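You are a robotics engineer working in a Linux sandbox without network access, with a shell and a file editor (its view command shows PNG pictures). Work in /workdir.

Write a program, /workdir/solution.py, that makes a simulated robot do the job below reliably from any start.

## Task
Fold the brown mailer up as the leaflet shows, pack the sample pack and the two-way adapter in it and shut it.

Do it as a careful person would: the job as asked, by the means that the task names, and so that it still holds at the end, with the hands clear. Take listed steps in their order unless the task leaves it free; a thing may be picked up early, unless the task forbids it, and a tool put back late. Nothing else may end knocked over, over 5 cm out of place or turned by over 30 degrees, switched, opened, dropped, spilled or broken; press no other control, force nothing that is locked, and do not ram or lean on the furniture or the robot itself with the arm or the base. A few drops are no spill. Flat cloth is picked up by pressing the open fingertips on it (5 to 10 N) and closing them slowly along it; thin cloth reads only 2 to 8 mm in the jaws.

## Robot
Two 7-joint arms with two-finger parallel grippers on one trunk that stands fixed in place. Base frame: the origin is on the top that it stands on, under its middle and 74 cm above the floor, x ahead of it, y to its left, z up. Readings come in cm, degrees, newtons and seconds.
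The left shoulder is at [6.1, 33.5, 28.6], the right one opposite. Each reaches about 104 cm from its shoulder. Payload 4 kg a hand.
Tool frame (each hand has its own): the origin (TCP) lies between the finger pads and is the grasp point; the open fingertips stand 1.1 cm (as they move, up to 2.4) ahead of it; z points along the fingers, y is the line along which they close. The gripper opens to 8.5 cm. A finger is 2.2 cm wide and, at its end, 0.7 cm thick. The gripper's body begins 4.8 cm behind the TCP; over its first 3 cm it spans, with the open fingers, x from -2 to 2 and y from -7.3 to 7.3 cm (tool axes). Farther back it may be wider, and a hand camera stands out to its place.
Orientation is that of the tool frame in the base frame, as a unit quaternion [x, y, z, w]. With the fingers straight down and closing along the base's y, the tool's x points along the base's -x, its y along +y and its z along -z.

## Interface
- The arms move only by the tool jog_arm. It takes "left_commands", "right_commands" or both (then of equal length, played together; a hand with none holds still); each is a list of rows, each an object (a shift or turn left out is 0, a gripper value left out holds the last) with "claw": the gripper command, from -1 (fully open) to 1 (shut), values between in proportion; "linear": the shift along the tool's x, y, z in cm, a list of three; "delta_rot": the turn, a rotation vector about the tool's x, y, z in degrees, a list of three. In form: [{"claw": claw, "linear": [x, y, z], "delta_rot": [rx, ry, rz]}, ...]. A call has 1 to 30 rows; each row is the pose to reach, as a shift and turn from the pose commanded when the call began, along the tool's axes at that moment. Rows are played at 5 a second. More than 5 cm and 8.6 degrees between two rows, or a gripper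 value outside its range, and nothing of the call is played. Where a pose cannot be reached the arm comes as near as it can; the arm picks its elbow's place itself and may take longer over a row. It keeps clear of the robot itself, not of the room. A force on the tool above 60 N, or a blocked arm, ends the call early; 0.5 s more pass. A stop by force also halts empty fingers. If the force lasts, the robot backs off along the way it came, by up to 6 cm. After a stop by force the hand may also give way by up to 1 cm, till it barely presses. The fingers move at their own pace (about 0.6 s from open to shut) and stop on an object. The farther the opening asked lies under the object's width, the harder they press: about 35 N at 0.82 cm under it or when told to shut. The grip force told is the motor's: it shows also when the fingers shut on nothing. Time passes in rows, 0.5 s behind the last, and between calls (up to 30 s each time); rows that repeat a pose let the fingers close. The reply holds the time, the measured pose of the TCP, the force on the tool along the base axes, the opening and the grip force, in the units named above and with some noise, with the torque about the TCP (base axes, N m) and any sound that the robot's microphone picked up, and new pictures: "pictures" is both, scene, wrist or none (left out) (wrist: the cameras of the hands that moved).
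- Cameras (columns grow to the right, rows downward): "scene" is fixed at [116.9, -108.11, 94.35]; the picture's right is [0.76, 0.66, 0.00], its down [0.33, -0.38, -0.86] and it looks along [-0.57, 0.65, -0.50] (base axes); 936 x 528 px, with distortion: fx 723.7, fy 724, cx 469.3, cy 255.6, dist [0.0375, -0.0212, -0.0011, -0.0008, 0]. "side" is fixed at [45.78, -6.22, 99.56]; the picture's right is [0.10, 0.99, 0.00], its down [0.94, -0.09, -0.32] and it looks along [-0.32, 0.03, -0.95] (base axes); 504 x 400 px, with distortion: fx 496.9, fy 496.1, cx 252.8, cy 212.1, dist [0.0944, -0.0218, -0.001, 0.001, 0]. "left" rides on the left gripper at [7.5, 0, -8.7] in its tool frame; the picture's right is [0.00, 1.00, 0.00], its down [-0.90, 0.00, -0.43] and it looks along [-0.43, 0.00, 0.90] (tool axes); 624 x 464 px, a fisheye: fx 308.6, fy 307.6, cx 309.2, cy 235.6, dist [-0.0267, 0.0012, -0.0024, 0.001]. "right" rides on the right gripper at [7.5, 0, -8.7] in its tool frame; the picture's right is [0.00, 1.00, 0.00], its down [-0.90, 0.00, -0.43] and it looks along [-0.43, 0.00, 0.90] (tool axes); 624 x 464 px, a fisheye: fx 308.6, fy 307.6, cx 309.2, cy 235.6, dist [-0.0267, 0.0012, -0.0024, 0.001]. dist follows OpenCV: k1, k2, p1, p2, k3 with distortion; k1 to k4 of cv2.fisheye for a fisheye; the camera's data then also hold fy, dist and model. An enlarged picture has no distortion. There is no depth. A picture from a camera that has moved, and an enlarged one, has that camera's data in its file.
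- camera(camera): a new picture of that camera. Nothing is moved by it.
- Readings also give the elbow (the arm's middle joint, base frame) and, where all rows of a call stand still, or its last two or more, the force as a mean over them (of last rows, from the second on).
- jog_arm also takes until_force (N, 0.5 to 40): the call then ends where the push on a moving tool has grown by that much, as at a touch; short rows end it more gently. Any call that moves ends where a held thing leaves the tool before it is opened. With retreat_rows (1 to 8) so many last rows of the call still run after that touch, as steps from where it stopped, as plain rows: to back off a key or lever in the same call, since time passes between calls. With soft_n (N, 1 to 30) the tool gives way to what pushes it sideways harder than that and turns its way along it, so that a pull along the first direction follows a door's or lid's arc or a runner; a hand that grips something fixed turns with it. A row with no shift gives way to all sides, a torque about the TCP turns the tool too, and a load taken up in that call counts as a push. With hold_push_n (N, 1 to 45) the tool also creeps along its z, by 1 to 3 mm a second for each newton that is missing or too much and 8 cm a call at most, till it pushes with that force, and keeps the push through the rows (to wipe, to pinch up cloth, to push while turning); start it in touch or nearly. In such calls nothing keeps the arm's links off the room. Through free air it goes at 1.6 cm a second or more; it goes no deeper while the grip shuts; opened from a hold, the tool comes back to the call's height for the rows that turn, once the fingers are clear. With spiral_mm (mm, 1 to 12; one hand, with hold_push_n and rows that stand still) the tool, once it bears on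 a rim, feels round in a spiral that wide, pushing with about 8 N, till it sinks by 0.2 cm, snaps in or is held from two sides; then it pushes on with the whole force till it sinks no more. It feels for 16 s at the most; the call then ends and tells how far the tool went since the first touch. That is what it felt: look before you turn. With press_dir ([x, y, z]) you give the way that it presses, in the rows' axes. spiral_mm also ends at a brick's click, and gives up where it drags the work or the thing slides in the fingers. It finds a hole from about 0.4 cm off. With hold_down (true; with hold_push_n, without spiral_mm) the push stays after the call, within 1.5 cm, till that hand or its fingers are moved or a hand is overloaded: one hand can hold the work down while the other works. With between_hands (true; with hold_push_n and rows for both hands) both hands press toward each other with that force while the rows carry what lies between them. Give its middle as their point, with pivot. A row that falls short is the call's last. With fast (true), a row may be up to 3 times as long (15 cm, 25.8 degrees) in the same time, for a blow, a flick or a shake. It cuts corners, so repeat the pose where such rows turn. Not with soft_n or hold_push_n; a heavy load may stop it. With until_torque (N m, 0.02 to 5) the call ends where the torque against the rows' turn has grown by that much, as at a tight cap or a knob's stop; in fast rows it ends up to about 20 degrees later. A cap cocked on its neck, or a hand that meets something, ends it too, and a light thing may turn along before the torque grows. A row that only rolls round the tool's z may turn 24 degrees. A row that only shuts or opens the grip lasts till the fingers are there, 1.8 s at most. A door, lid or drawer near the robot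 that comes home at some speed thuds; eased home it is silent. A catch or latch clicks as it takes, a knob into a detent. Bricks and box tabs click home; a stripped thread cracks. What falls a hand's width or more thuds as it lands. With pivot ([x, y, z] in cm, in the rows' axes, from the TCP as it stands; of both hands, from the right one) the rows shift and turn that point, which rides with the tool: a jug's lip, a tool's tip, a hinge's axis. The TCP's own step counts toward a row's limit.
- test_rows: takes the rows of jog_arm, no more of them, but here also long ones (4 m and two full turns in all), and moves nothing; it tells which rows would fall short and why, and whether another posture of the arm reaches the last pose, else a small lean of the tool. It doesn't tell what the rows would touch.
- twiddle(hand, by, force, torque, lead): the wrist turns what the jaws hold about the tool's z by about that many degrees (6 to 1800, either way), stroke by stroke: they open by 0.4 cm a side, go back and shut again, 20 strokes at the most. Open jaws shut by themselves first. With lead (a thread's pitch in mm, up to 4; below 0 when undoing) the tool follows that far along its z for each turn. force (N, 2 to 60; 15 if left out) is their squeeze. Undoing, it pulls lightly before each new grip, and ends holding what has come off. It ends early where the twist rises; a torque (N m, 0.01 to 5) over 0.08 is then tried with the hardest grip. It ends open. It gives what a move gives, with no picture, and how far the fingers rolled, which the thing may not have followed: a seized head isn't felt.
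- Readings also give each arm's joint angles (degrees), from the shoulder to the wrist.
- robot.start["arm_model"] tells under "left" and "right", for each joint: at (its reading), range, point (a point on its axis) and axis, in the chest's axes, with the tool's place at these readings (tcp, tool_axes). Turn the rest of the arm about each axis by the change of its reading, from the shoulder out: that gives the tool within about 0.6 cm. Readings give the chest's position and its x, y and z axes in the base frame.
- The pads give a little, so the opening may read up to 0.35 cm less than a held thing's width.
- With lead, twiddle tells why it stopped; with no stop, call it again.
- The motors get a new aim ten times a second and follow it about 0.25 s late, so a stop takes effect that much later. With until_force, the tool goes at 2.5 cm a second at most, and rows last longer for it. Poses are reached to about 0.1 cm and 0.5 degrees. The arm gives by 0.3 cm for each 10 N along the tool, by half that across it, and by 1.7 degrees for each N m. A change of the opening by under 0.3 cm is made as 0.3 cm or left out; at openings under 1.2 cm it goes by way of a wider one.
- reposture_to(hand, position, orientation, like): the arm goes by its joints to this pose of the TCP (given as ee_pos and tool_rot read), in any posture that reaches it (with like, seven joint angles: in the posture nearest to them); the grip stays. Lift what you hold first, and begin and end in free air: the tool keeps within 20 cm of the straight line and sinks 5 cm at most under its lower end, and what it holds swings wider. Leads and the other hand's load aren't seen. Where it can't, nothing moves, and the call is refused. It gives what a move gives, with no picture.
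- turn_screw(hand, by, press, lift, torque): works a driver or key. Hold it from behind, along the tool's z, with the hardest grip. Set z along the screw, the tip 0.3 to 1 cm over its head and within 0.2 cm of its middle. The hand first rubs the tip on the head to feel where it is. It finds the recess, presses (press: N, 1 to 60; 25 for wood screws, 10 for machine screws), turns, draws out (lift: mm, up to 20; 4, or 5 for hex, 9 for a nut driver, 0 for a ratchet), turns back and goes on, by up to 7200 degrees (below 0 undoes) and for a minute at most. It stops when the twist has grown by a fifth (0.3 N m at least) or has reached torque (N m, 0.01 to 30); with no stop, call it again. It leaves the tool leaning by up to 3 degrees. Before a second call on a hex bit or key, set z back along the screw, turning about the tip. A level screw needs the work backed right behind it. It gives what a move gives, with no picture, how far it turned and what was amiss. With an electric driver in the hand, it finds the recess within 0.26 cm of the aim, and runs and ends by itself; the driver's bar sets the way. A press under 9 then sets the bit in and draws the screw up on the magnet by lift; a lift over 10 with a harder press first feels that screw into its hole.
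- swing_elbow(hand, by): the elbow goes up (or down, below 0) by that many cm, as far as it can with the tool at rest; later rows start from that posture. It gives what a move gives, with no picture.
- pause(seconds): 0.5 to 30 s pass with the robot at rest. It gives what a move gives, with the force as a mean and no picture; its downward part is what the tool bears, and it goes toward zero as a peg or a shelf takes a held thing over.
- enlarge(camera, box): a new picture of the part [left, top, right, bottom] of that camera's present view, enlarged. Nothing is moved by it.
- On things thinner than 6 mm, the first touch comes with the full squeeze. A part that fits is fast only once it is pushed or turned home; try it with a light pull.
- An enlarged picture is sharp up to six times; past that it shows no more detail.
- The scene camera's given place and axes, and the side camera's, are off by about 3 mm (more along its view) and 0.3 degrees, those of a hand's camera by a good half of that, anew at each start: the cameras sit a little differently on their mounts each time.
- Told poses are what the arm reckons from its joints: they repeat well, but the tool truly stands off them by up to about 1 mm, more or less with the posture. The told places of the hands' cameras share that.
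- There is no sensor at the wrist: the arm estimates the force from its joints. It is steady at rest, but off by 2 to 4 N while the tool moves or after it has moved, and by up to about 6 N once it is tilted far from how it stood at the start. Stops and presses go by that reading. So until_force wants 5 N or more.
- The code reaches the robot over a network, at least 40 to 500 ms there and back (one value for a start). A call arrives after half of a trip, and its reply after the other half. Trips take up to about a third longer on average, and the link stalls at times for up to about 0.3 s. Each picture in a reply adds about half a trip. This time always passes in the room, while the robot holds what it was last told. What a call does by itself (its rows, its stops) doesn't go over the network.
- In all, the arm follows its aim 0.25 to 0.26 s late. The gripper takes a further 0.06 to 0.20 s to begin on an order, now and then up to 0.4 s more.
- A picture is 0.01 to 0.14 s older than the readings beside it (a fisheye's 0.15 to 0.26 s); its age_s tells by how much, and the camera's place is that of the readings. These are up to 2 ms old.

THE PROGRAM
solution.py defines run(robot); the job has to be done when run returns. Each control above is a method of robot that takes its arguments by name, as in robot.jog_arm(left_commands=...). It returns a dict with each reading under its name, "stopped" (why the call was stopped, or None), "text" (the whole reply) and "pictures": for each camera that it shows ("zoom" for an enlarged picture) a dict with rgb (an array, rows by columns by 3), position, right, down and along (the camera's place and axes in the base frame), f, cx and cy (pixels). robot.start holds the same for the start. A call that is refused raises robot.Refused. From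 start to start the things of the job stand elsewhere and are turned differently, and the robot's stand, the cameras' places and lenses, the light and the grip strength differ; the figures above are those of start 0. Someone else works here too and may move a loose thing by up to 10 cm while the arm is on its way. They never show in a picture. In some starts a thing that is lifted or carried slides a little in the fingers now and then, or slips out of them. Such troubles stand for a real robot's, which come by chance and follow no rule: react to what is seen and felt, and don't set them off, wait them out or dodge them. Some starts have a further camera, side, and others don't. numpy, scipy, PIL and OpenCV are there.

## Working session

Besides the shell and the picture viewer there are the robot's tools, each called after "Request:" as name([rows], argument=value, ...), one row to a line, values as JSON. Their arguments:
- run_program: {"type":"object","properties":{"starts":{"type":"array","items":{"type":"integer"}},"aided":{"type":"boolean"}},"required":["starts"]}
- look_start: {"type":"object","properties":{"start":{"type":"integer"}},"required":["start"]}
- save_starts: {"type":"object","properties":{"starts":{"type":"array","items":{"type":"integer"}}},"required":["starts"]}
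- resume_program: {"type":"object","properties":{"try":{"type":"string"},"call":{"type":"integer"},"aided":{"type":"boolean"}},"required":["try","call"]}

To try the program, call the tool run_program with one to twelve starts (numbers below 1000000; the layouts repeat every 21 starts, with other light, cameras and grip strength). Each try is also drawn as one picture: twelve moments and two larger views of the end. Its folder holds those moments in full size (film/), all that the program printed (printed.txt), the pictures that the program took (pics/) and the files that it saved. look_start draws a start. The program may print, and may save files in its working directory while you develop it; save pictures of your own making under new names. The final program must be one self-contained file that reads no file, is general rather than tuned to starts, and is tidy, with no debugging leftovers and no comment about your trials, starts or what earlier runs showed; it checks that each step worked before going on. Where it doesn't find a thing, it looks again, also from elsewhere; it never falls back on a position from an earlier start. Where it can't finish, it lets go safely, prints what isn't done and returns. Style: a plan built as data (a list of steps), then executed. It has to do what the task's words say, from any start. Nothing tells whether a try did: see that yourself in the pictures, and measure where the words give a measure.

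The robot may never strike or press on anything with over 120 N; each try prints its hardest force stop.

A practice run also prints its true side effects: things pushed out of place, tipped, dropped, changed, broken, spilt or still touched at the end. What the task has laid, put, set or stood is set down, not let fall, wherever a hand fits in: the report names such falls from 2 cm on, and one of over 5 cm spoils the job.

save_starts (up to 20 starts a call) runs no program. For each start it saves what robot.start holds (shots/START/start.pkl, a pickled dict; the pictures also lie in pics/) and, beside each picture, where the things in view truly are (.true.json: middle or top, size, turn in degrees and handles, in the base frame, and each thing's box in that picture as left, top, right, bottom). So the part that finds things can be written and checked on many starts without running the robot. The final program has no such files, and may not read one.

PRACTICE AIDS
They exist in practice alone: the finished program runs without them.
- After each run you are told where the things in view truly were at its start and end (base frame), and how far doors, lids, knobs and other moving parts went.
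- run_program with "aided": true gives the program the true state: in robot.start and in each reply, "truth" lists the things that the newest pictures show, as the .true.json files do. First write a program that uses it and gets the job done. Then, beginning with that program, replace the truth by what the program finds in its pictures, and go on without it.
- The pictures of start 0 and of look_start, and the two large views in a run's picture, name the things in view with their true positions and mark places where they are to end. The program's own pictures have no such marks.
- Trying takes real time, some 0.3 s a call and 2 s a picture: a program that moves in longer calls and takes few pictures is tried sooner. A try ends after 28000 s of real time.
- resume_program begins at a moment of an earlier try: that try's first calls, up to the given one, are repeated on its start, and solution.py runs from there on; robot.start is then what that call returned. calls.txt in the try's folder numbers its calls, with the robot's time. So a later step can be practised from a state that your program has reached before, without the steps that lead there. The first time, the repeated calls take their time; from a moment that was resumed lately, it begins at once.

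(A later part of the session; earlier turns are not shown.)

```bash
cd /workdir; ls; ls src; wc -l src/*; cat build.py; cat xb.py; cat ed.py
```

```text
build.py
cam.py
cands.pkl
cl.py
colours.pkl
cs.py
e1.py
e2.py
e3.py
e4.py
e5.py
e6.py
ed.py
edge.py
edges.pkl
final_068.py
final_073.py
geo.py
lay.py
lib0.py
lib1.py
lib2.py
lv.py
m.py
mont.py
p58.py
p59.py
p60.py
p70.py
pics
runs
shots
sm.py
solution.py
src
src_039
src_044
src_046
src_049
src_053
src_056
src_057
src_058
src_059
src_068
src_069
src_073
st.py
st_037.py
start0
t1.py
t10.py
t11.py
t12.py
t13.py
t14.py
t15.py
t16.py
t17.py
t18.py
t19.py
t2.py
t20.py
t21.py
t22.py
t23.py
t24.py
t25.py
t26.py
t27.py
t28.py
t3.py
t30.py
t31.py
t4.py
t5.py
t6.py
t7.py
t8.py
t9.py
top.py
tr.py
v_tuck.png
x1.py
x2.py
x3.py
x4.py
x5.py
x6.py
x7.py
x8.py
x9.py
xb.py
a_head.py
b_vis.py
c_mot.py
d_job.py
e_fold.py
f_pack.py
g_shut.py
h_plan.py
z_dbg.py
    89 src/a_head.py
   412 src/b_vis.py
   244 src/c_mot.py
   189 src/d_job.py
   640 src/e_fold.py
   380 src/f_pack.py
   128 src/g_shut.py
    75 src/h_plan.py
   103 src/z_dbg.py
  2260 total
"""build.py final | build.py [last] | build.py RUN FIRST [LAST]"""
import re,os,sys,glob,pickle,numpy as np
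a=sys.argv[1:];src=''.join(open(f).read() for f in sorted(glob.glob('src/[a-y]_*.py')))
src=re.sub(r'\n+(# -{20,})',r'\n\n\n\1',src).rstrip('\n')+'\n'
if a!=['final']:
    res,first,last=None,0,None
    if len(a)==1: last=int(a[0])
    if len(a)>=2:
        n=a[0].split('.');run=glob.glob('runs/%03d_start%s'%(int(n[0]),n[1] if n[1:] else '*'))[0];first=int(a[1]);last=int(a[2]) if len(a)>2 else None
        res=pickle.load(open(run+'/state%02d.pkl'%first,'rb'));print('resume',run[5:],'call',res['n'])
        def pl(v): return {k:pl(x) for k,x in v.items()} if isinstance(v,dict) else v.tolist() if isinstance(v,(np.ndarray,np.generic)) else v
        res=pl(res)
        if int(n[0])<=44: first+=4
        if int(n[0])<=52: first+=2
    src=src.replace('def run(robot)','def run_final(robot)')+open('src/z_dbg.py').read()+f'\nRESUME={res!r}\nNOSIDE={not os.environ.get("SIDE")}\nFIRST,LAST={first},{last}\n'
open('solution.py','w').write(src);compile(src,'solution.py','exec')
"""xb.py FILE RUN.START:STEP:CALL ... : experiment build; FILE defines experiment(job,key)"""
import os,sys,glob,pickle,numpy as np
a=sys.argv[2:];src=''.join(open(f).read() for f in sorted(glob.glob('src/[a-y]_*.py')))
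def pl(v): return {k:pl(x) for k,x in v.items()} if isinstance(v,dict) else v.tolist() if isinstance(v,(np.ndarray,np.generic)) else v
R={}
for s in a:
    r,step,call=s.split(':')[:3];n=r.split('.');run=glob.glob('runs/%03d_start%s'%(int(n[0]),n[1]))[0]
    res=pl(pickle.load(open(run+'/state%02d.pkl'%int(step),'rb')))
    call=int(int(call) or res['n']);res['n']=call;res['key']=s
    if s.count(':')>2: run=glob.glob('runs/%03d_start%s'%(int(s.split(':')[3]),n[1]))[0]
    t=float([l.split()[1] for l in open(run+'/calls.txt') if int(l.split()[0])==call][0]);R[t]=res;print('resume',run[5:],'call',call,'t',t)
src=src.replace('def run(robot)','def run_final(robot)')+open('src/z_dbg.py').read()+f'\nRESUMES={R!r}\nNOSIDE=True\n'+'''
def side(job,hand,tag=''):
    s='right' if hand>0 else 'left';a=job.arms
    O,Tt,I=[_T[s+' '+p]['now'] for p in('outer wall','wall top','inner wall')]
    g=np.radians([O,O+Tt,O+Tt+I])
    log('S',tag,O,Tt,I,'tab %.2f %.2f'%(9.33+np.cos(g)@[6.3,.67,6.48],.15+np.sin(g)@[6.3,.67,6.48]),'z %.2f/%.2f'%(a.measured(hand)[2],a.aim[hand][2]),'F',a.force(hand).round(0),'w',a.width(hand),a.reading[HAND_NAME[hand]+'_grasp_force'],'click' in a.reading['text'])
def run(robot):
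    job=_S['job']=Job(_Spy(robot))
    s=RESUMES[min(RESUMES,key=lambda t:abs(t-robot.start['clock']))]
    job.box.state=s['box'];job.folds=s['folds'];job.holds=s['holds'];job.edge=s['edge'];job.table_end=s.get('table_end',s['edge']);job.backdrop=s.get('backdrop');job.lead=s['lead'];job.eyes.mounts={k:np.array(v) for k,v in s['mounts'].items()};job.eyes.cameras=s['cameras'];job.found=s['found'];_S['n']=s['n']
    for k,v in s['items'].items(): job.items[k].state=v
    job.eyes.gains.update({k:np.array(v) for k,v in s.get('gains',{}).items()});job.saved_aim={h:np.array(v) for h,v in s['aim'].items()}
    log('== 0 experiment',s['key'])
    try: experiment(job,s['key'])
    except Failed as e: log('FAILED',e)
    log('END',_changes())
'''+open(sys.argv[1]).read()
open('solution.py','w').write(src);compile(src,'solution.py','exec')
import glob
def sub(f,a,b):
    f=glob.glob('/workdir/src/%s_*.py'%f)[0];s=open(f).read();assert s.count(a)>=1,(f,a);open(f,'w').write(s.replace(a,b))
def fn(f,name,new):
    import re
    f=glob.glob('/workdir/src/%s_*.py'%f)[0];s=open(f).read()
    m=re.search(r'^( *)def %s\(.*?(?=^\n+\1(?:def |class |@|[A-Z_]+[ ,])|^\n+(?:def |class |# ---|[A-Z])|^\n*\Z)'%name,s,re.S|re.M);assert m,name
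    open(f,'w').write(s[:m.start()]+new.strip('\n')+'\n'+s[m.end():])
```

```bash
cd /workdir; cat src/f_pack.py
```

```text
# ---------------------------------------------------------------- finding a way round the mailer

CARRY_HEIGHT = 9
POSTS = np.concatenate([chain([(0, 0, 2), (0, 0, 10)], 4.5), chain([(0, 0, 10), (0, 0, 60)], 2.2)]
                       + [chain([shoulder(hand) * [1, 1, 0], shoulder(hand)], 4) for hand in HANDS])


def standing_card(job, box=None):
    """Points on what stands up of the mailer, and on a slope like the leaflet's if that is ahead."""
    points = (box or job.box).points("face")
    slope = [((job.backdrop or 200) + .5 * z, y, z) for y, z in grid(np.arange(-60, 61, 2), np.arange(0, 28, 2))]
    return cKDTree(np.r_[points[points[:, 2] > 1], slope])


def leeway(card, hand, p):
    """What a pose has to spare.

    In turn: to the card, the robot's posts, the table and the room behind the robot; in reach; at the last two joints.
    """
    tool, joints = frame_of(p), [shoulder(hand), elbow(hand, p), wrist(p)]
    balls = hand_balls(tool, p[6])
    load = chain([p[:3] + tool[:3, 0] * [k, k, 0] + [0, 0, 1.3] for k in (-3, 3)], 1.7)
    whole = np.r_[balls, load, chain(joints, 4.5)]
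    bend = np.degrees(np.arccos(np.clip(unit(joints[2] - joints[1]) @ tool[:3, 2], -1, 1)))
    span = np.linalg.norm(joints[2] - joints[0])
    return np.array([(card.query(whole[:, :3])[0] - whole[:, 3]).min(),
                     (cdist(balls[:, :3], POSTS[:, :3]) - balls[:, 3:] - POSTS[:, 3]).min(),
                     moved(tool, (7.5, 0, -10.5))[2] - 4, (balls @ [1, 0, .35, -1]).min() + 11,
                     min(span - 25.29, 72 - span), 118 - bend, 162 - abs(winding(hand, p))])


def route(job, hand, start, goal, tolerance=.1):
    """The shortest way for a hand, straight or by one turning point or over the lid, if there is any."""
    card = standing_card(job)

    def level(p, z):
        return raised(p, max(z - p[2], 0))

    def length(a, b):
        return np.linalg.norm((b - a)[:3]) + .15 * abs(b - a)[3:6].sum()

    def is_free(a, b):
        poses = np.linspace(a, b, 2 + int(length(a, b) / 2.5))
        return all((leeway(card, hand, eased(hand, p)) > needed).all() for p in poses)

    first, last = level(start, CARRY_HEIGHT), level(goal, CARRY_HEIGHT)
    spare = [leeway(card, hand, eased(hand, p)) for p in (start, goal, first, last)]
    needed = np.min([*spare[:2], *np.maximum(spare[2:], 0), [1.4, 2.5, 0, 0, 0, 0, 0]], 0) - tolerance
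    ways = [[], [level(start, 28), level(goal, 28)]]
    ways += [[np.r_[x, y, CARRY_HEIGHT + 1, like[3:]]] for like in (start, goal)
             for x, y in grid([16, 23, 30, 37, 43], np.arange(-48, 49, 8))]
    ways = [[first, *way, last] for way in ways]
    for way in sorted(ways, key=lambda way: sum(map(length, way, way[1:])) + 20 * (way[-2][0] > job.edge - 3)):
        if all(map(is_free, way, way[1:])):
            return way + [goal]
    return None


def follow(job, hand, goal, **options):
    path = route(job, hand, job.arms.aim[hand], goal) or route(job, hand, job.arms.aim[hand], goal, .8)
    require(path, "there is no way round the mailer")
    job.arms.travel({hand: path}, **options)


def retire(job, hands=HANDS):
    """Takes the hands back to their lookouts, the lower one first."""
    for hand in sorted(hands, key=lambda h: job.arms.aim[h][2]):
        path = not job.holds[hand] and route(job, hand, job.arms.aim[hand], hover(job, hand))
        if path:
            job.arms.travel({hand: path})
        else:
            clear(job, hand)


def untangle(job):
    """Takes each free arm that has wound itself up out into free air, and back with its elbow up."""
    arms = job.arms
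    for hand in HANDS:
        if not job.holds[hand] and arms.is_tangled(hand):
            before = arms.aim[hand]
            arms.lift_elbow(hand)
            arms.travel({hand: [raised(before, max(20 - before[2], 0)), pose(38, 36 * hand, 22, opening=8.5)]})
            arms.reposture(hand)
            arms.travel({hand: hover(job, hand)})


# ---------------------------------------------------------------- packing

Grasp = namedtuple("Grasp", "hand facing lean")
PACKING_LEANS = (12, 20, 6, 28, 0, 34, 40)
ALL_LEANS = (12, 0, 20, -12, 28, -20, 34, -30, 40, -40, -50)


def width_of(item):
    return np.ptp(item.parts["body"].corners[:, 1])


def on_item(item, grasp, height=0.):
    """The open hand across an item, leaning along its length."""
    facing = grasp.facing + wrap(2 * (item["yaw"] - grasp.facing)) / 2
    p = by_corner(pose(*item.centre, item["z"] + .35, facing, grasp.lean * heading(facing), width_of(item) + 2.4))
    return raised(p, height)


def in_box(job, item):
    """The item's outline in the mailer's frame."""
    return moved(np.linalg.inv(job.box.frames()[None]), item.points("rim"))


def is_packed(job, item):
    x, y, _ = in_box(job, item).T
    return abs(x).max() < 8.7 and abs(y).max() < 6.2


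def is_beside(job, hand, item):
    return (item["y"] - job.box["y"]) * hand > 0


def possible_grasps(job, item, leans, box=None):
    """The grasps that suit the arms: first with the nearer arm, last leaning toward the room behind the robot."""
    card, options = standing_card(job, box), []
    for hand, flip, (rank, lean) in product(HANDS, (0, 180), enumerate(leans)):
        grasp = Grasp(hand, item["yaw"] + flip, lean)
        twist = winding(hand, on_item(item, grasp))
        grasp = grasp._replace(facing=grasp.facing + wrap(twist) - twist)
        poses = [on_item(item, grasp, height) for height in (0, 4, CARRY_HEIGHT)]
        spare = np.min([leeway(card, hand, p) for p in poses], 0)
        if spare.min() > 0:
            rank += abs(grasp.facing) / 100 + 4 * max(1.5 - spare[0], 0)
            order = wrist(poses[0])[0] < -3, not is_beside(job, hand, item), rank
            options.append((order, grasp))
    return [grasp for _, grasp in sorted(options)]


def is_handy(job, item):
    """Whether the nearer arm can take the item for packing once the box stands with its lid up."""
    walls = set(job.box.parts) - {"floor", *job.box.branch("lid")}
    box = job.box.varied(dict.fromkeys(walls, 90)).at(*packing_place(job))
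    return item["x"] > 12 and any(g.hand * item["y"] > 0 for g in possible_grasps(job, item, PACKING_LEANS, box))


def choose_grasp(job, item, leans, destinations):
    """A grasp on the item and one of its `destinations` that an arm can reach, if there are any."""
    arms, card = job.arms, standing_card(job)
    for grasp in possible_grasps(job, item, leans):
        hand, above = grasp.hand, on_item(item, grasp, CARRY_HEIGHT)
        aside = hover(job, -hand) if is_beside(job, hand, item) else pose(42, -45 * hand, 42, -40 * hand, (-20, 0), 8)
        if np.linalg.norm((arms.aim[-hand] - aside)[:3]) > 3:
            arms.travel({-hand: aside})
        there = route(job, hand, arms.aim[hand], above)
        if there and arms.reaches(hand, there + [on_item(item, grasp)]):
            for goal in [p for p in destinations(grasp) if leeway(card, hand, p).min() > 0][:3]:
                on = route(job, hand, opened(above, goal[6]), goal)
                if on and arms.reaches(hand, there + on):
                    return grasp, goal
    retire(job)
    return None


def look_for(job, name):
    """Looks for an item where it last lay, then all over the table, then from other places."""
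    def search_views():
        views = job.eyes.views()
        return name in job.found and job.sight(name, views, job.items[name].centre) or job.sight(name, views)

    item = search_views()
    if not item:
        for x, y, facing in ((32, 32, 0), (job.box["x"] + 3, 13, 20), (21, 50, 90), (20, 13, -60), (36, 44, 90)):
            job.arms.travel({h: [raised(job.arms.aim[h], max(28 - job.arms.aim[h][2], 0)),
                                 pose(x, y * h, 28, facing * h, opening=8)] for h in HANDS})
            item = search_views()
            if item:
                break
        retire(job)
    return item


def over_box(box, hand):
    return at(box, hand, 0, -1.5, 14, 0, 0, -3, 8)


def look_inside(job, hand, name):
    """Looks for an item in the open box, in a picture brightened as far as the shade on its floor asks."""
    follow(job, hand, over_box(job.box, hand))
    view = job.eyes.views([HAND_NAME[hand]])[0]
    floor = job.box.points("face", ["floor"])
    floor = floor[view.past(job.box).sees(floor + [0, 0, .2])]
    view.rgb *= np.clip(CARD_BROWN / (np.median(view.colours(floor).mean(1)) + 1), 1, 3)
    item = job.sight(name, [view], job.box.centre, least=.4)
    retire(job)
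    return item


def look_closely(job, hand, name):
    """Checks with the hand's camera that the item lies where it was seen."""
    place = job.items[name].centre
    item = job.sight(name, job.eyes.views((HAND_NAME[hand], "scene")), place, least=.4)
    require(item and np.linalg.norm(item.centre - place) < 1.5, f"the {name} has moved")
    return item


def pick(job, name, grasp):
    """Picks an item up. Returns its frame in the tool's."""
    arms, hand = job.arms, grasp.hand
    follow(job, hand, on_item(job.items[name], grasp, CARRY_HEIGHT))
    arms.travel({hand: on_item(look_closely(job, hand, name), grasp, 4)})
    item = look_closely(job, hand, name)
    require(arms.move({hand: on_item(item, grasp)}, step=.5, until_force=10), f"a finger has landed on the {name}")
    job.holds[hand] = name
    arms.move({hand: opened(arms.aim[hand], width_of(item) - .9)}, step=.5, dwell=2)
    check_pinch(job, hand, width_of(item) - .2)
    in_hand = np.linalg.inv(tool_frame(arms.reading, hand)) @ item.frames()[None]
    arms.move({hand: raised(arms.aim[hand], 2)}, step=1, holding=True)
    return in_hand


def held(job, name, hand, in_hand):
    """Looks how the item sits in the hand now. Returns its outline in the tool's frame."""
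    check_pinch(job, hand, width_of(job.items[name]) - .2)
    views = [view.past(job.box) for view in job.eyes.views()]
    tool = tool_frame(job.arms.reading, hand)
    frame = tool @ in_hand
    yaw, pitch, _ = Rotation.from_matrix(frame[:3, :3]).as_euler("ZYX", degrees=True)
    guess = job.items[name].varied({**dict(zip("xyz", frame[:3, 3])), "yaw": yaw, "pitch": pitch})
    doubts = {"x": .7, "y": .7, "z": .5, "yaw": 2, "pitch": 10}
    seen = [fit(shape.at(*(guess.centre + slide * heading(yaw)), yaw), views, doubts, reaches=(1, .7, .4, .3))
            for slide in (0, -1.5, 1.5) for shape in looks_of(guess)]
    item = guess.varied(max([guess] + seen, key=lambda one: support(one, views)).state)
    return moved(np.linalg.inv(tool), item.points("rim"))


def set_down(job, hand, p, outline, ground, tolerance):
    """Sets the held outline down at the pose's place, on ground that may be `tolerance` higher than told."""
    arms, name = job.arms, job.holds[hand]
    points = moved(frame_of(p), outline)
    job.items[name] = job.items[name].at(*p[:2], p[3])
    p = shifted(p, np.r_[p[:2] - points[:, :2].mean(0), ground + .05 - points[:, 2].min()])
    arms.move({hand: raised(p, max(arms.aim[hand][2] - p[2], 2))}, step=1, holding=True)
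    if arms.move({hand: raised(p, 2.5)}, step=.5, holding=True, until_force=10):
        arms.move({hand: p}, step=.4, holding=True, until_force=10)
    require(arms.measured(hand)[2] - p[2] < tolerance, "something is in the way")
    arms.move({hand: opened(arms.aim[hand], width_of(job.items[name]) + .7)}, dwell=2)
    job.holds[hand] = None
    arms.travel({hand: [withdrawn(arms.aim[hand], 3), raised(withdrawn(arms.aim[hand], 3), 7)]}, step=2)


def put_down(job, hand):
    """Lowers what the hand may still hold until it rests on something, and lets go."""
    arms, width = job.arms, width_of(job.items[job.holds[hand]])
    if abs(arms.width(hand) - width) < .6:
        arms.travel({hand: raised(arms.aim[hand], .6 - arms.aim[hand][2])}, step=.5, until_force=8)
    let_go(job, hand, width + 1, 0)
    arms.travel({hand: raised(arms.aim[hand], 7)}, step=2)


def free_spots(job, name, room_at):
    """Bare places on the table that are handy for packing and where `room_at` tells enough room, the best first."""
    others = [job.items[other].centre for other in job.found - {name}] + [shoulder(hand)[:2] for hand in HANDS]
    handy, views = np.array([min(job.edge - 7, 29), 34]), job.overview + job.views
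    spots, found = grid(np.arange(job.edge - 6, 15, -2), np.r_[-48:-21:2, 22:49:2]), []
    cost = np.linalg.norm(abs(spots) - handy, axis=1) + .2 * np.linalg.norm(spots - job.items[name].centre, axis=1)
    for spot in spots[np.argsort(cost)]:
        if cdist([spot], others).min() > 13 and room_at(spot) > 6 and all(np.linalg.norm(spot - s) > 5 for s in found):
            patch = lifted(spot + grid(np.arange(-4, 5), np.arange(-5, 6)), 0)
            table, other = evidence(views, is_table, patch)
            if (other > 2 * (table + evidence(views, is_card, patch)[0])).mean() < .12:
                found.append(spot)
    return found[:4]


def carry_aside(job, name, room_at):
    """Takes an item to a free spot. Returns whether there was a way to."""
    item, spots, card = job.items[name], free_spots(job, name, room_at), standing_card(job)

    def is_roomy(hand, p):
        return cramp(hand, p) < -1.5 and leeway(card, hand, p)[0] > 1

    def destinations(grasp):
        poses = [pose(*spot, CARRY_HEIGHT, facing, grasp.lean * heading(facing), width_of(item) - .9)
                 for spot in spots for facing in (0, grasp.facing)]
        poses = [p for p in poses if all(is_roomy(grasp.hand, raised(p, -z)) for z in (0, 4, 8))]
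        return sorted(poses, key=lambda p: not is_handy(job, item.at(*p[[0, 1, 3]])))

    choice = spots and choose_grasp(job, item, ALL_LEANS, destinations)
    if choice:
        grasp, goal = choice
        in_hand = pick(job, name, grasp)
        follow(job, grasp.hand, goal, step=3, holding=True)
        set_down(job, grasp.hand, goal, held(job, name, grasp.hand, in_hand), 0, .9)
        retire(job)
    return bool(choice)


def push_out(job, name, room_at):
    """Pushes an item that no arm can grasp away from the robot. Returns whether there was a way to."""
    arms, item, card = job.arms, job.items[name], standing_card(job)
    hand = LEFT if is_beside(job, LEFT, item) else RIGHT
    base = shoulder(hand)[None, :2]
    goals = [goal for goal in grid([17, 21, 25], hand * np.arange(17, 48, 2))
             if goal[0] < job.edge - 6 and cdist([goal], base) > 16 and np.linalg.norm(goal - item.centre) > 5]
    for goal in sorted(goals, key=lambda goal: np.linalg.norm(goal - item.centre)):
        line, way = np.linspace(item.centre, goal, 8), unit(goal - item.centre)
        if min(map(room_at, line[4:])) < 4.5 or cdist(line[1:], base).min() < 8.5:
            continue
        rear = ((item.points("rim")[:, :2] - item.centre) @ way).min()
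        line = np.linspace(item.centre + (rear - 3.5) * way, goal + (rear - 1) * way, 8)
        for facing in bearing(line[3] - base[0]) + np.array([0, -30, 30, -60, 60]):
            path = [by_corner(eased(hand, pose(*xy, .4, facing, opening=1.5))) for xy in line]
            above = eased(hand, raised(path[0], 4))
            there = min(leeway(card, hand, p).min() for p in path) > 0 and route(job, hand, arms.aim[hand], above)
            if there and arms.reaches(hand, there + path):
                arms.travel({hand: there})
                require(arms.move({hand: path[0]}, step=.5, until_force=10), f"a finger has landed on the {name}")
                arms.move({hand: path}, step=.6, until_force=15)
                job.items[name] = item.at(*goal, item["yaw"])
                arms.travel({hand: [shifted(arms.aim[hand], np.r_[-way, z]) for z in (0, 5)]})
                retire(job, [hand])
                return True
    return False


def move_aside(job, name, room_at):
    """Moves an item to where `room_at` tells enough room, by way of a place where it can be grasped if need be."""
    card = job.box.points("face")[:, :2]

    def room(spot):
        return min(room_at(spot[None]), cdist([spot], card).min())

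    if not carry_aside(job, name, room):
        require(push_out(job, name, room), f"the {name} is out of reach")
        require(look_for(job, name), f"the {name} is not in sight")
        carry_aside(job, name, room)


def make_room(job, name, at_work_place):
    """Lays an item aside if it is in the way of the folding or, at the work place, awkward to take for packing."""
    def places(names):
        return [job.box.place] * 2 if at_work_place else work_route(job, names)

    def is_amiss():
        job.look()
        item = look_for(job, name)
        return item and (at_work_place and not is_handy(job, item)
                         or room_for_work(job, item.points("rim"), places(job.found)) < .8)

    if is_amiss():
        way = places(job.found - {name})
        move_aside(job, name, lambda spot: room_for_work(job, spot, way))
        require(not is_amiss(), f"the {name} is still in the way")


def pack(job, name):
    """Lays an item in its half of the box, tipping the hand so that the knuckles clear the side wall."""
    require(check_open_box(job) > 62, "the lid has been knocked forward")
    item = look_for(job, name) or look_inside(job, LEFT, name) or look_inside(job, RIGHT, name)
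    require(item, f"the {name} is not in sight")
    if is_packed(job, item):
        return
    inside = [job.items[other] for other in job.found - {name} if is_packed(job, job.items[other])]
    side = -np.sign(in_box(job, inside[0])[:, 0].mean()) if inside else np.sign(in_box(job, item)[:, 0].mean())

    def over_half(grasp, tilt=0.):
        return at(job.box, side, 5.5 - width_of(item) / 2, .3, CARRY_HEIGHT + 1, 0, -tilt,
                  -np.clip(grasp.lean, 12, 28), width_of(item) - .9)

    choice = choose_grasp(job, item, PACKING_LEANS, lambda grasp: [over_half(grasp)])
    if not choice:
        move_aside(job, name, lambda spot: abs(spot[0, 1] - job.box["y"]) - 17)
        raise Failed(f"the {name} could not be packed from where it lay")
    grasp, goal = choice
    in_hand = pick(job, name, grasp)
    follow(job, grasp.hand, goal, step=3, holding=True)
    job.look()
    outline = held(job, name, grasp.hand, in_hand)
    set_down(job, grasp.hand, over_half(grasp, 9), outline, FLOOR_TOP, .9 + ITEM_TOP * len(inside))
    job.arms.travel({grasp.hand: over_box(job.box, grasp.hand)})
    item = look_inside(job, grasp.hand, name)
    require(item and is_packed(job, item), f"the {name} is not in the box")
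```

```bash
cd /workdir; cat src/a_head.py src/c_mot.py src/d_job.py
```

```text
"""Folds a roll-end mailer, packs a sample pack and an adapter in it and shuts it.

Lengths are in cm, angles in degrees, forces in N. A hand is +1 (left) or -1 (right).
The mailer's frame has x along its floor and y toward its lid.
"""
import copy
import re
from collections import namedtuple
from itertools import product

import cv2
import numpy as np
from scipy.spatial import cKDTree
from scipy.spatial.distance import cdist
from scipy.spatial.transform import Rotation

LEFT, RIGHT = 1, -1
HANDS = (LEFT, RIGHT)
HAND_NAME = {LEFT: "left", RIGHT: "right"}


class Failed(Exception):
    """A step did not do what it should."""


def require(condition, complaint):
    if not condition:
        raise Failed(complaint)


# ---------------------------------------------------------------- geometry

def sin(angle):
    return np.sin(np.radians(angle))


def cos(angle):
    return np.cos(np.radians(angle))


def wrap(angle):
    return (angle + 180) % 360 - 180


def heading(angle):
    return np.array([cos(angle), sin(angle)])


def bearing(vector):
    return np.degrees(np.arctan2(vector[1], vector[0]))


def unit(vectors):
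    return vectors / (np.linalg.norm(vectors, axis=-1, keepdims=True) + 1e-12)


def turn(rotvec):
    return Rotation.from_rotvec(np.radians(rotvec)).as_matrix()


def rigid(rotation, shift):
    frame = np.eye(4)
    frame[:3, :3], frame[:3, 3] = rotation, shift
    return frame


def moved(frame, points):
    return np.asarray(points) @ frame[:3, :3].T + frame[:3, 3]


def lifted(points, z):
    return np.c_[points, np.full(len(points), z)]


def grid(xs, ys):
    return np.stack(np.meshgrid(xs, ys, indexing="ij"), -1).reshape(-1, 2)


def rectangle(x0, x1, y0, y1):
    return [(x0, y0), (x1, y0), (x1, y1), (x0, y1)]


def symmetric(half):
    return half + [(-x, y) for x, y in half[::-1]]


def shoulder(hand):
    return np.array([6.0, 33.0 * hand, 28.6])


class Eyes:
    """Takes pictures and keeps the corrections of the cameras' places and colours."""

    def __init__(self, robot, arms):
        self.robot, self.arms = robot, arms
        self.cameras = ["left", "right", "scene"]
        self.forget()

    def forget(self):
        self.mounts = {name: np.zeros(6) for name in self.cameras}
        self.gains = {name: np.ones(3) for name in self.cameras}

    def views(self, cameras=None):
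        return [View(name, self.robot.camera(camera=name)["pictures"][name], self.mounts[name], self.gains[name],
                     robot_balls(self.arms.reading, name)) for name in cameras or self.cameras]

    def balance(self, views):
        self.gains = {name: white_balance([view for view in views if view.name == name]) for name in self.cameras}
        for view in views:
            view.develop(self.gains[view.name])


# ---------------------------------------------------------------- moving
# A pose is [x, y, z of the fingertips, bearing of the hand's camera, lean toward x, lean toward y, opening].

UPPER_ARM, FOREARM = 42.08, 31.43
EASY_POSTURE = [0, 15, 0, 90, 0, 75, 0]


def pose(x, y, z, facing=0., lean=(0., 0.), opening=0.):
    return np.array([x, y, z, facing, *lean, opening], float)


def tool_axes(p):
    return turn([-p[5], p[4], 0]) @ turn([0, 0, p[3]]) @ np.diag([1., -1, -1])


def finger_reach(opening):
    """How far the fingertips stand ahead of the TCP."""
    return np.sqrt(32.5 - (max(opening, 0) / 2 - .6) ** 2) - 3.27


def frame_of(p):
    axes = tool_axes(p)
    return rigid(axes, p[:3] - finger_reach(p[6]) * axes[:, 2])


def pose_of(frame, like):
    """The pose with this tool frame, with the opening and the winding of the pose `like`."""
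    top = -frame[:3, 2]
    lean = unit(top[:2]) * np.degrees(np.arctan2(np.hypot(*top[:2]), top[2]))
    facing = bearing(turn([lean[1], -lean[0], 0]) @ frame[:3, 0])
    tip = frame[:3, 3] - finger_reach(like[6]) * top
    return pose(*tip, like[3] + wrap(facing - like[3]), lean, like[6])


def shifted(p, shift):
    return np.r_[p[:3] + shift, p[3:]]


def raised(p, height):
    return shifted(p, [0, 0, height])


def withdrawn(p, distance):
    return shifted(p, -distance * tool_axes(p)[:, 2])


def opened(p, opening):
    return np.r_[p[:6], opening]


def swung(p, point, rotvec):
    rotation = turn(rotvec)
    return pose_of(rigid(rotation, point - rotation @ point) @ frame_of(p), p)


def by_corner(p):
    """Raises a leaning hand so that the fingertips' lowest corner is at the pose's height."""
    axes = tool_axes(p)
    return raised(p, 1.1 * abs(axes[2, 0]) + (.75 + p[6] / 2) * abs(axes[2, 1]))


def wrist(p):
    lean = np.hypot(*p[4:6])
    return p[:3] + (30.95 + finger_reach(p[6])) * np.r_[unit(p[4:6]) * sin(lean), cos(lean)]


def elbow(hand, p):
    """Where the elbow is when it points upward."""
    way = wrist(p) - shoulder(hand)
    span, way = np.linalg.norm(way), unit(way)
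    along = (UPPER_ARM ** 2 - FOREARM ** 2 + span ** 2) / (2 * span)
    return shoulder(hand) + along * way + np.sqrt(max(UPPER_ARM ** 2 - along ** 2, 0)) * unit([0, 0, 1] - way[2] * way)


def cramp(hand, p):
    """How much nearer to its shoulder the wrist would be than the elbow allows."""
    return 25.3 - np.linalg.norm(wrist(p) - shoulder(hand))


def winding(hand, p):
    """About how far the last joint is turned from its middle."""
    return p[3] - bearing(wrist(p) - shoulder(hand))


def eased(hand, p, way=None):
    """Leans the hand that way, or else away from its shoulder, until the arm is not cramped."""
    p, way = p.copy(), unit((p[:3] - shoulder(hand))[:2]) if way is None else way
    while cramp(hand, p) > 0 and np.hypot(*p[4:6]) < 70:
        p[4:6] += .5 * way
    return p


class Arms:
    """Moves the hands along lists of poses."""

    def __init__(self, robot):
        self.robot, self.reading, self.aim, self.clicks = robot, robot.start, {}, 0
        for hand, name in HAND_NAME.items():
            outward = bearing(self.reading[name + "_ee_pos"] - shoulder(hand))
            self.aim[hand] = pose(0, 0, 0, outward - hand * self.reading[name + "_joint angles"][6],
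                                  opening=min(self.width(hand), 8.5))
        self.settle(HANDS)

    def width(self, hand):
        return self.reading[HAND_NAME[hand] + "_width"]

    def force(self, hand):
        return np.array(self.reading[HAND_NAME[hand] + "_contact_force"])

    def measured(self, hand):
        return pose_of(tool_frame(self.reading, hand), self.aim[hand])

    def settle(self, hands):
        self.aim.update({hand: self.measured(hand) for hand in hands})

    def rows(self, paths, step):
        """Cuts the paths into rows short enough for the arms, played together."""
        paths = {hand: path if isinstance(path, list) else [path] for hand, path in paths.items()}
        rows, last = [], self.aim
        for i in range(max(map(len, paths.values()))):
            goal = {hand: path[min(i, len(path) - 1)] for hand, path in paths.items()}
            changes = [goal[hand] - last[hand] for hand in paths]
            count = int(np.ceil(max(
                max((np.linalg.norm(d[:3]) + .042 * np.hypot(*d[4:6]) + .3 * abs(d[6])) / step,
                    (abs(d[3]) + np.hypot(*d[4:6])) / 8.3, 1) for d in changes)))
            rows += [{hand: last[hand] + d * (k + 1) / count for hand, d in zip(paths, changes)}
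                     for k in range(count)]
            last = goal
        return rows

    def commands(self, rows):
        commands = {}
        for hand in rows[0]:
            undo, rotvec, listed = np.linalg.inv(frame_of(self.aim[hand])), np.zeros(3), []
            for row in rows:
                step = undo @ frame_of(row[hand])
                short = np.degrees(Rotation.from_matrix(step[:3, :3]).as_rotvec())
                rotvec = min(short, short - 360 * unit(short), key=lambda way: np.linalg.norm(way - rotvec))
                listed.append({"linear": step[:3, 3].tolist(), "delta_rot": rotvec.tolist(),
                               "claw": float(np.clip(1 - row[hand][6] / 4.25, -1, 1))})
            commands[HAND_NAME[hand] + "_commands"] = listed
        return commands

    def move(self, paths, step=4.5, dwell=0, holding=False, slack=.9, **options):
        """Plays the paths, past rows that fall short by less than `slack`.

        Returns False where a touch that was asked for ended them.
        """
        rows = self.rows(paths, step)
        rows += rows[-1:] * dwell
        for _ in range(25):
            widest_turn = max(abs(row[hand] - self.aim[hand])[3:6].sum() for row in rows[:30] for hand in row)
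            count = 30 if widest_turn < 170 else 19
            batch, rows = rows[:count], rows[count:]
            self.reading = self.robot.jog_arm(**self.commands(batch), **options)
            self.aim.update(batch[-1])
            stopped, text = self.reading["stopped"], self.reading["text"]
            short = re.search(r"out of reach.*?row (\d+).*?short by ([\d.]+) cm", text)
            self.clicks += text.count("click")
            if stopped or short or "hold_push_n" in options:
                self.settle(paths)
            if stopped and "as was asked" in text:
                return False
            if short:
                require(float(short[2]) < slack, "an arm fell short")
                rows = batch[int(short[1]):] + rows
            elif stopped:
                require("left the tool" in text and not holding, str(stopped))
                rows = batch[int(re.search(r"stopped in row (\d+)", text)[1]):] + rows or batch[-1:]
            if not rows:
                return True
            if stopped or short:
                rows = self.rows({hand: [row[hand] for row in rows] for hand in paths}, max(step, 1.5 * slack))
        raise Failed("an arm does not get on")

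    def uncramped(self, paths, step):
        rows = self.rows(paths, step)
        return {hand: [eased(hand, row[hand]) for row in rows] for hand in paths}

    def travel(self, paths, step=4.4, **options):
        """Moves through free air, leaning away from the shoulder where the way passes near it."""
        self.move(self.uncramped(paths, step), slack=2.5, **options)
        self.settle(paths)

    def reaches(self, hand, path):
        """Whether the arm can follow the path from where it is."""
        rows = self.rows(self.uncramped({hand: path}, 6), 12)
        rows = rows[::-1 - len(rows) // 30][::-1]
        try:
            return "fall short" not in self.robot.test_rows(**self.commands(rows))["text"]
        except self.robot.Refused:
            return False

    def press(self, hand, force, path=None, rows=3):
        """Presses straight down, along the path if there is one, and keeps pressing until the hand is moved."""
        down = tool_axes(self.aim[hand]).T @ [0, 0, -1]
        self.move({hand: path or self.aim[hand]}, step=1.2, dwell=rows,
                  hold_push_n=force, hold_down=True, press_dir=down.tolist())

    def rise(self, hand, height):
        self.move({hand: raised(self.aim[hand], height)})
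        self.settle([hand])

    def lift_elbow(self, hand):
        self.reading = self.robot.swing_elbow(hand=HAND_NAME[hand], by=25)

    def is_tangled(self, hand):
        """Whether the arm's elbow is bent over backward or turned far from pointing up."""
        joints = self.reading[HAND_NAME[hand] + "_joint angles"]
        return joints[1] < 0 or abs(joints[2]) > 55

    def reposture(self, hand):
        tool = frame_of(self.aim[hand])
        self.reading = self.robot.reposture_to(
            hand=HAND_NAME[hand], position=tool[:3, 3].tolist(), like=EASY_POSTURE,
            orientation=Rotation.from_matrix(tool[:3, :3]).as_quat().tolist())
        self.settle([hand])

    def wait(self, seconds):
        self.reading = self.robot.pause(seconds=seconds)


# ---------------------------------------------------------------- what is known of the job

WALL, FLOOR_TOP, ITEM_TOP = 6.3, .3, 1.9
ROOM_BEFORE_LEAFLET = 14
PLACE_DOUBTS = {"x": 1.5, "y": 1.5, "yaw": 5}


def looks_of(block):
    """The block as a whole and, as its sides may lie in deep shade, its top alone."""
    top = copy.copy(block)
    top.parts = {"body": Part(block.parts["body"].corners, ITEM_TOP, ITEM_TOP - .2)}
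    return block, top


class Job:
    def __init__(self, robot):
        self.arms = Arms(robot)
        self.eyes = Eyes(robot, self.arms)
        self.box = Thing("mailer", mailer_parts(), is_card)
        self.items = {
            "sample pack": Thing("sample pack", {"body": Part(rectangle(-4.5, 4.5, -2.5, 2.5), ITEM_TOP)}, is_blue),
            "adapter": Thing("adapter", {"body": Part(rectangle(-2.7, 2.7, -2, 2), ITEM_TOP)}, is_white)}
        self.found = set()
        self.folds = {}
        self.holds = dict.fromkeys(HANDS)
        self.edge = self.table_end = np.inf
        self.backdrop = None
        self.lead = RIGHT
        self.views, self.overview = [], []

    def fitted(self, guess, **changes):
        doubts = {**PLACE_DOUBTS, **dict.fromkeys(self.folds, 4)}
        return fit(guess, self.views, doubts, **changes)

    def look(self):
        """Finds the mailer anew, folded as far as the job has come."""
        self.views = self.eyes.views()
        guess = self.box.varied(self.folds)
        box = self.fitted(guess)
        if support(box, self.views) < .6:
            around = [(c - 15, c + 15) for c in guess.centre]
            others = search(guess, self.views, *around, guess["yaw"] + np.arange(-48, 49, 4), keep=2)
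            box = max([box] + [self.fitted(other) for other in others], key=lambda b: support(b, self.views))
        require(support(box, self.views) > .35, "the mailer does not look as it should")
        self.box = box
        return box

    def angle(self, key, choices):
        """Looks how far a hinge is folded. The expected angle comes first among the choices."""
        self.folds[key] = choices[0]
        self.look()
        box = likeliest(self.box, self.views, [{key: a} for a in choices], self.box.branch(key))
        self.folds[key] = box[key]
        self.box = self.fitted(box)
        self.folds[key] = self.box[key]
        return self.box[key]

    def sight(self, name, views, near=None, least=.72):
        """Looks for an item in the views, near a place or all over the table."""
        views = [view.past(self.box) for view in views]
        known = self.items[name].varied({"z": 0, "pitch": 0})
        spans = [(-8, self.table_end + 1), (-56, 56)] if near is None else [(c - 13, c + 13) for c in near]
        guesses = search(known, views, *spans, np.arange(0, 180, 10), True, 8 if near is None else 3)
        items = [fit(shape, views, {"x": 2, "y": 2, "yaw": 20}, reaches=(1.2, .8, .5, .4, .3))
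                 for guess in [known] * (name in self.found) + guesses for shape in looks_of(guess)]
        credits = [credit(item, views) + .2 * (name in self.found and np.linalg.norm(item.centre - known.centre) < 1)
                   for item in items]
        if max(credits) < least:
            return None
        self.items[name] = known.varied(items[np.argmax(credits)].state)
        self.found.add(name)
        return self.items[name]


def at(box, hand, x, y, z, facing=0., lean_x=0., lean_y=0., opening=0.):
    """A pose given in the mailer's frame, mirrored for the right hand."""
    rotation = turn([0, 0, box["yaw"]])[:2, :2]
    return pose(*(box.centre + rotation @ [hand * x, y]), z, box["yaw"] - 90 + hand * facing,
                rotation @ [hand * lean_x, lean_y], opening)


def head_on(box):
    """The mailer's frame, turned half round if the lid points away from the robot."""
    return box.varied({"yaw": box["yaw"] % 180})


def front_of(box):
    return heading(box["yaw"] - 90)


def within_reach(box, hand, *place, **hand_pose):
    """As `at`, leaning toward the mailer's front as far as the arm needs, with z at the lowest corner."""
    return by_corner(eased(hand, at(box, hand, *place, **hand_pose), front_of(box)))


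def hover(job, hand):
    return pose(max(job.box["x"] + 2, 30), job.box["y"] + 18 * hand, 17, 70 * hand, opening=8.5)


def clear(job, *hands):
    """Lifts empty hands off the work, to where their cameras see it."""
    arms, paths = job.arms, {}
    for hand in hands:
        if job.holds[hand] == "press":
            arms.rise(hand, 3)
        job.holds[hand] = None
        paths[hand] = [raised(arms.aim[hand], max(12 - arms.aim[hand][2], 0)), hover(job, hand)]
    arms.travel(paths)


def press_floor(job, hand, x, y, lean, force):
    def spot():
        return within_reach(head_on(job.box), hand, x, y, FLOOR_TOP + .3, lean_x=lean)
    job.arms.travel({hand: [raised(job.arms.aim[hand], max(12 - job.arms.aim[hand][2], 0)), raised(spot(), 11)]})
    job.look()
    job.arms.travel({hand: [raised(spot(), 11), spot()]})
    job.holds[hand] = "press"
    job.arms.press(hand, force)
    job.look()
    if np.linalg.norm((spot() - job.arms.aim[hand])[:2]) > 1.5:
        clear(job, hand)
        raise Failed("the mailer has moved")


def hold_floor(job, hand, x=4.2, y=1.2, lean=13.):
    """This hand holds the floor down, the other is free, and the mailer's place is fresh."""
    if job.holds[-hand]:
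        clear(job, -hand)
    if job.holds[hand] == "press":
        job.look()
    else:
        press_floor(job, hand, x, y, lean, 40)


def pinch(job, hand, p, thickness, what):
    job.holds[hand] = what
    job.arms.move({hand: opened(p, 0)}, step=.5, dwell=2)
    check_pinch(job, hand, thickness)


def check_pinch(job, hand, thickness):
    require(-.2 < job.arms.width(hand) - thickness < .4, f"the {job.holds[hand]} is not between the fingers")


def let_go(job, hand, opening=3., distance=7.):
    arms = job.arms
    arms.move({hand: opened(arms.aim[hand], opening)}, step=.5, dwell=1)
    job.holds[hand] = None
    arms.travel({hand: withdrawn(arms.aim[hand], distance)})


# ---------------------------------------------------------------- finding everything

def table_end(views, y):
    """How far ahead of the robot the bare table ends."""
    xs = np.arange(12, 70, .2)
    points = lifted(grid(xs, y + np.arange(-25, 26)), 0)
    table, other = evidence(views, is_table, points)
    card = evidence(views, is_card, points)[0]
    return xs[np.cumsum((table - other + card).reshape(len(xs), -1).sum(1)).argmax()]


def survey(job):
    """Looks from several sides, with the flat blank as the cameras' calibration target.

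    The lid points to the leaflet. Where that is ahead, the work is kept short of it as of a table's edge.
    """
    arms, eyes = job.arms, job.eyes
    everywhere = (-5, 55), (-40, 40), np.arange(-180, 180, 4)
    middle = search(job.box, eyes.views(), *everywhere, ring=True)[0]["y"] / 2
    eyes.forget()
    views = []
    for facing, apart in ((-90, 18), (0, 24), (90, 14)):
        arms.travel({h: pose(33, middle + h * apart, 24, h * facing, opening=8.5) for h in HANDS})
        views += eyes.views(eyes.cameras if facing >= 0 else HAND_NAME.values())
    eyes.balance(views)
    box = search(job.box, views, *everywhere, ring=True)[0]
    box = fit(box, views, {"x": 3, "y": 3, "yaw": 8}, eyes.mounts, reaches=(2, 1.5, 1, .7, .4, .3, .3))
    require(min(support(box, views[:2]), support(box, views[-4:])) > .6, "the flat mailer is not found")
    job.box, job.overview = box.varied({"yaw": wrap(box["yaw"] - 90) + 90}), views
    job.edge = job.table_end = table_end(views, box["y"])
    if sin(box["yaw"]) < 0:
        job.backdrop, job.edge = job.table_end, job.table_end - ROOM_BEFORE_LEAFLET
        job.lead = RIGHT if box["y"] > 0 else LEFT
    for name in job.items:
        job.sight(name, views)
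    clear(job, *HANDS)
```

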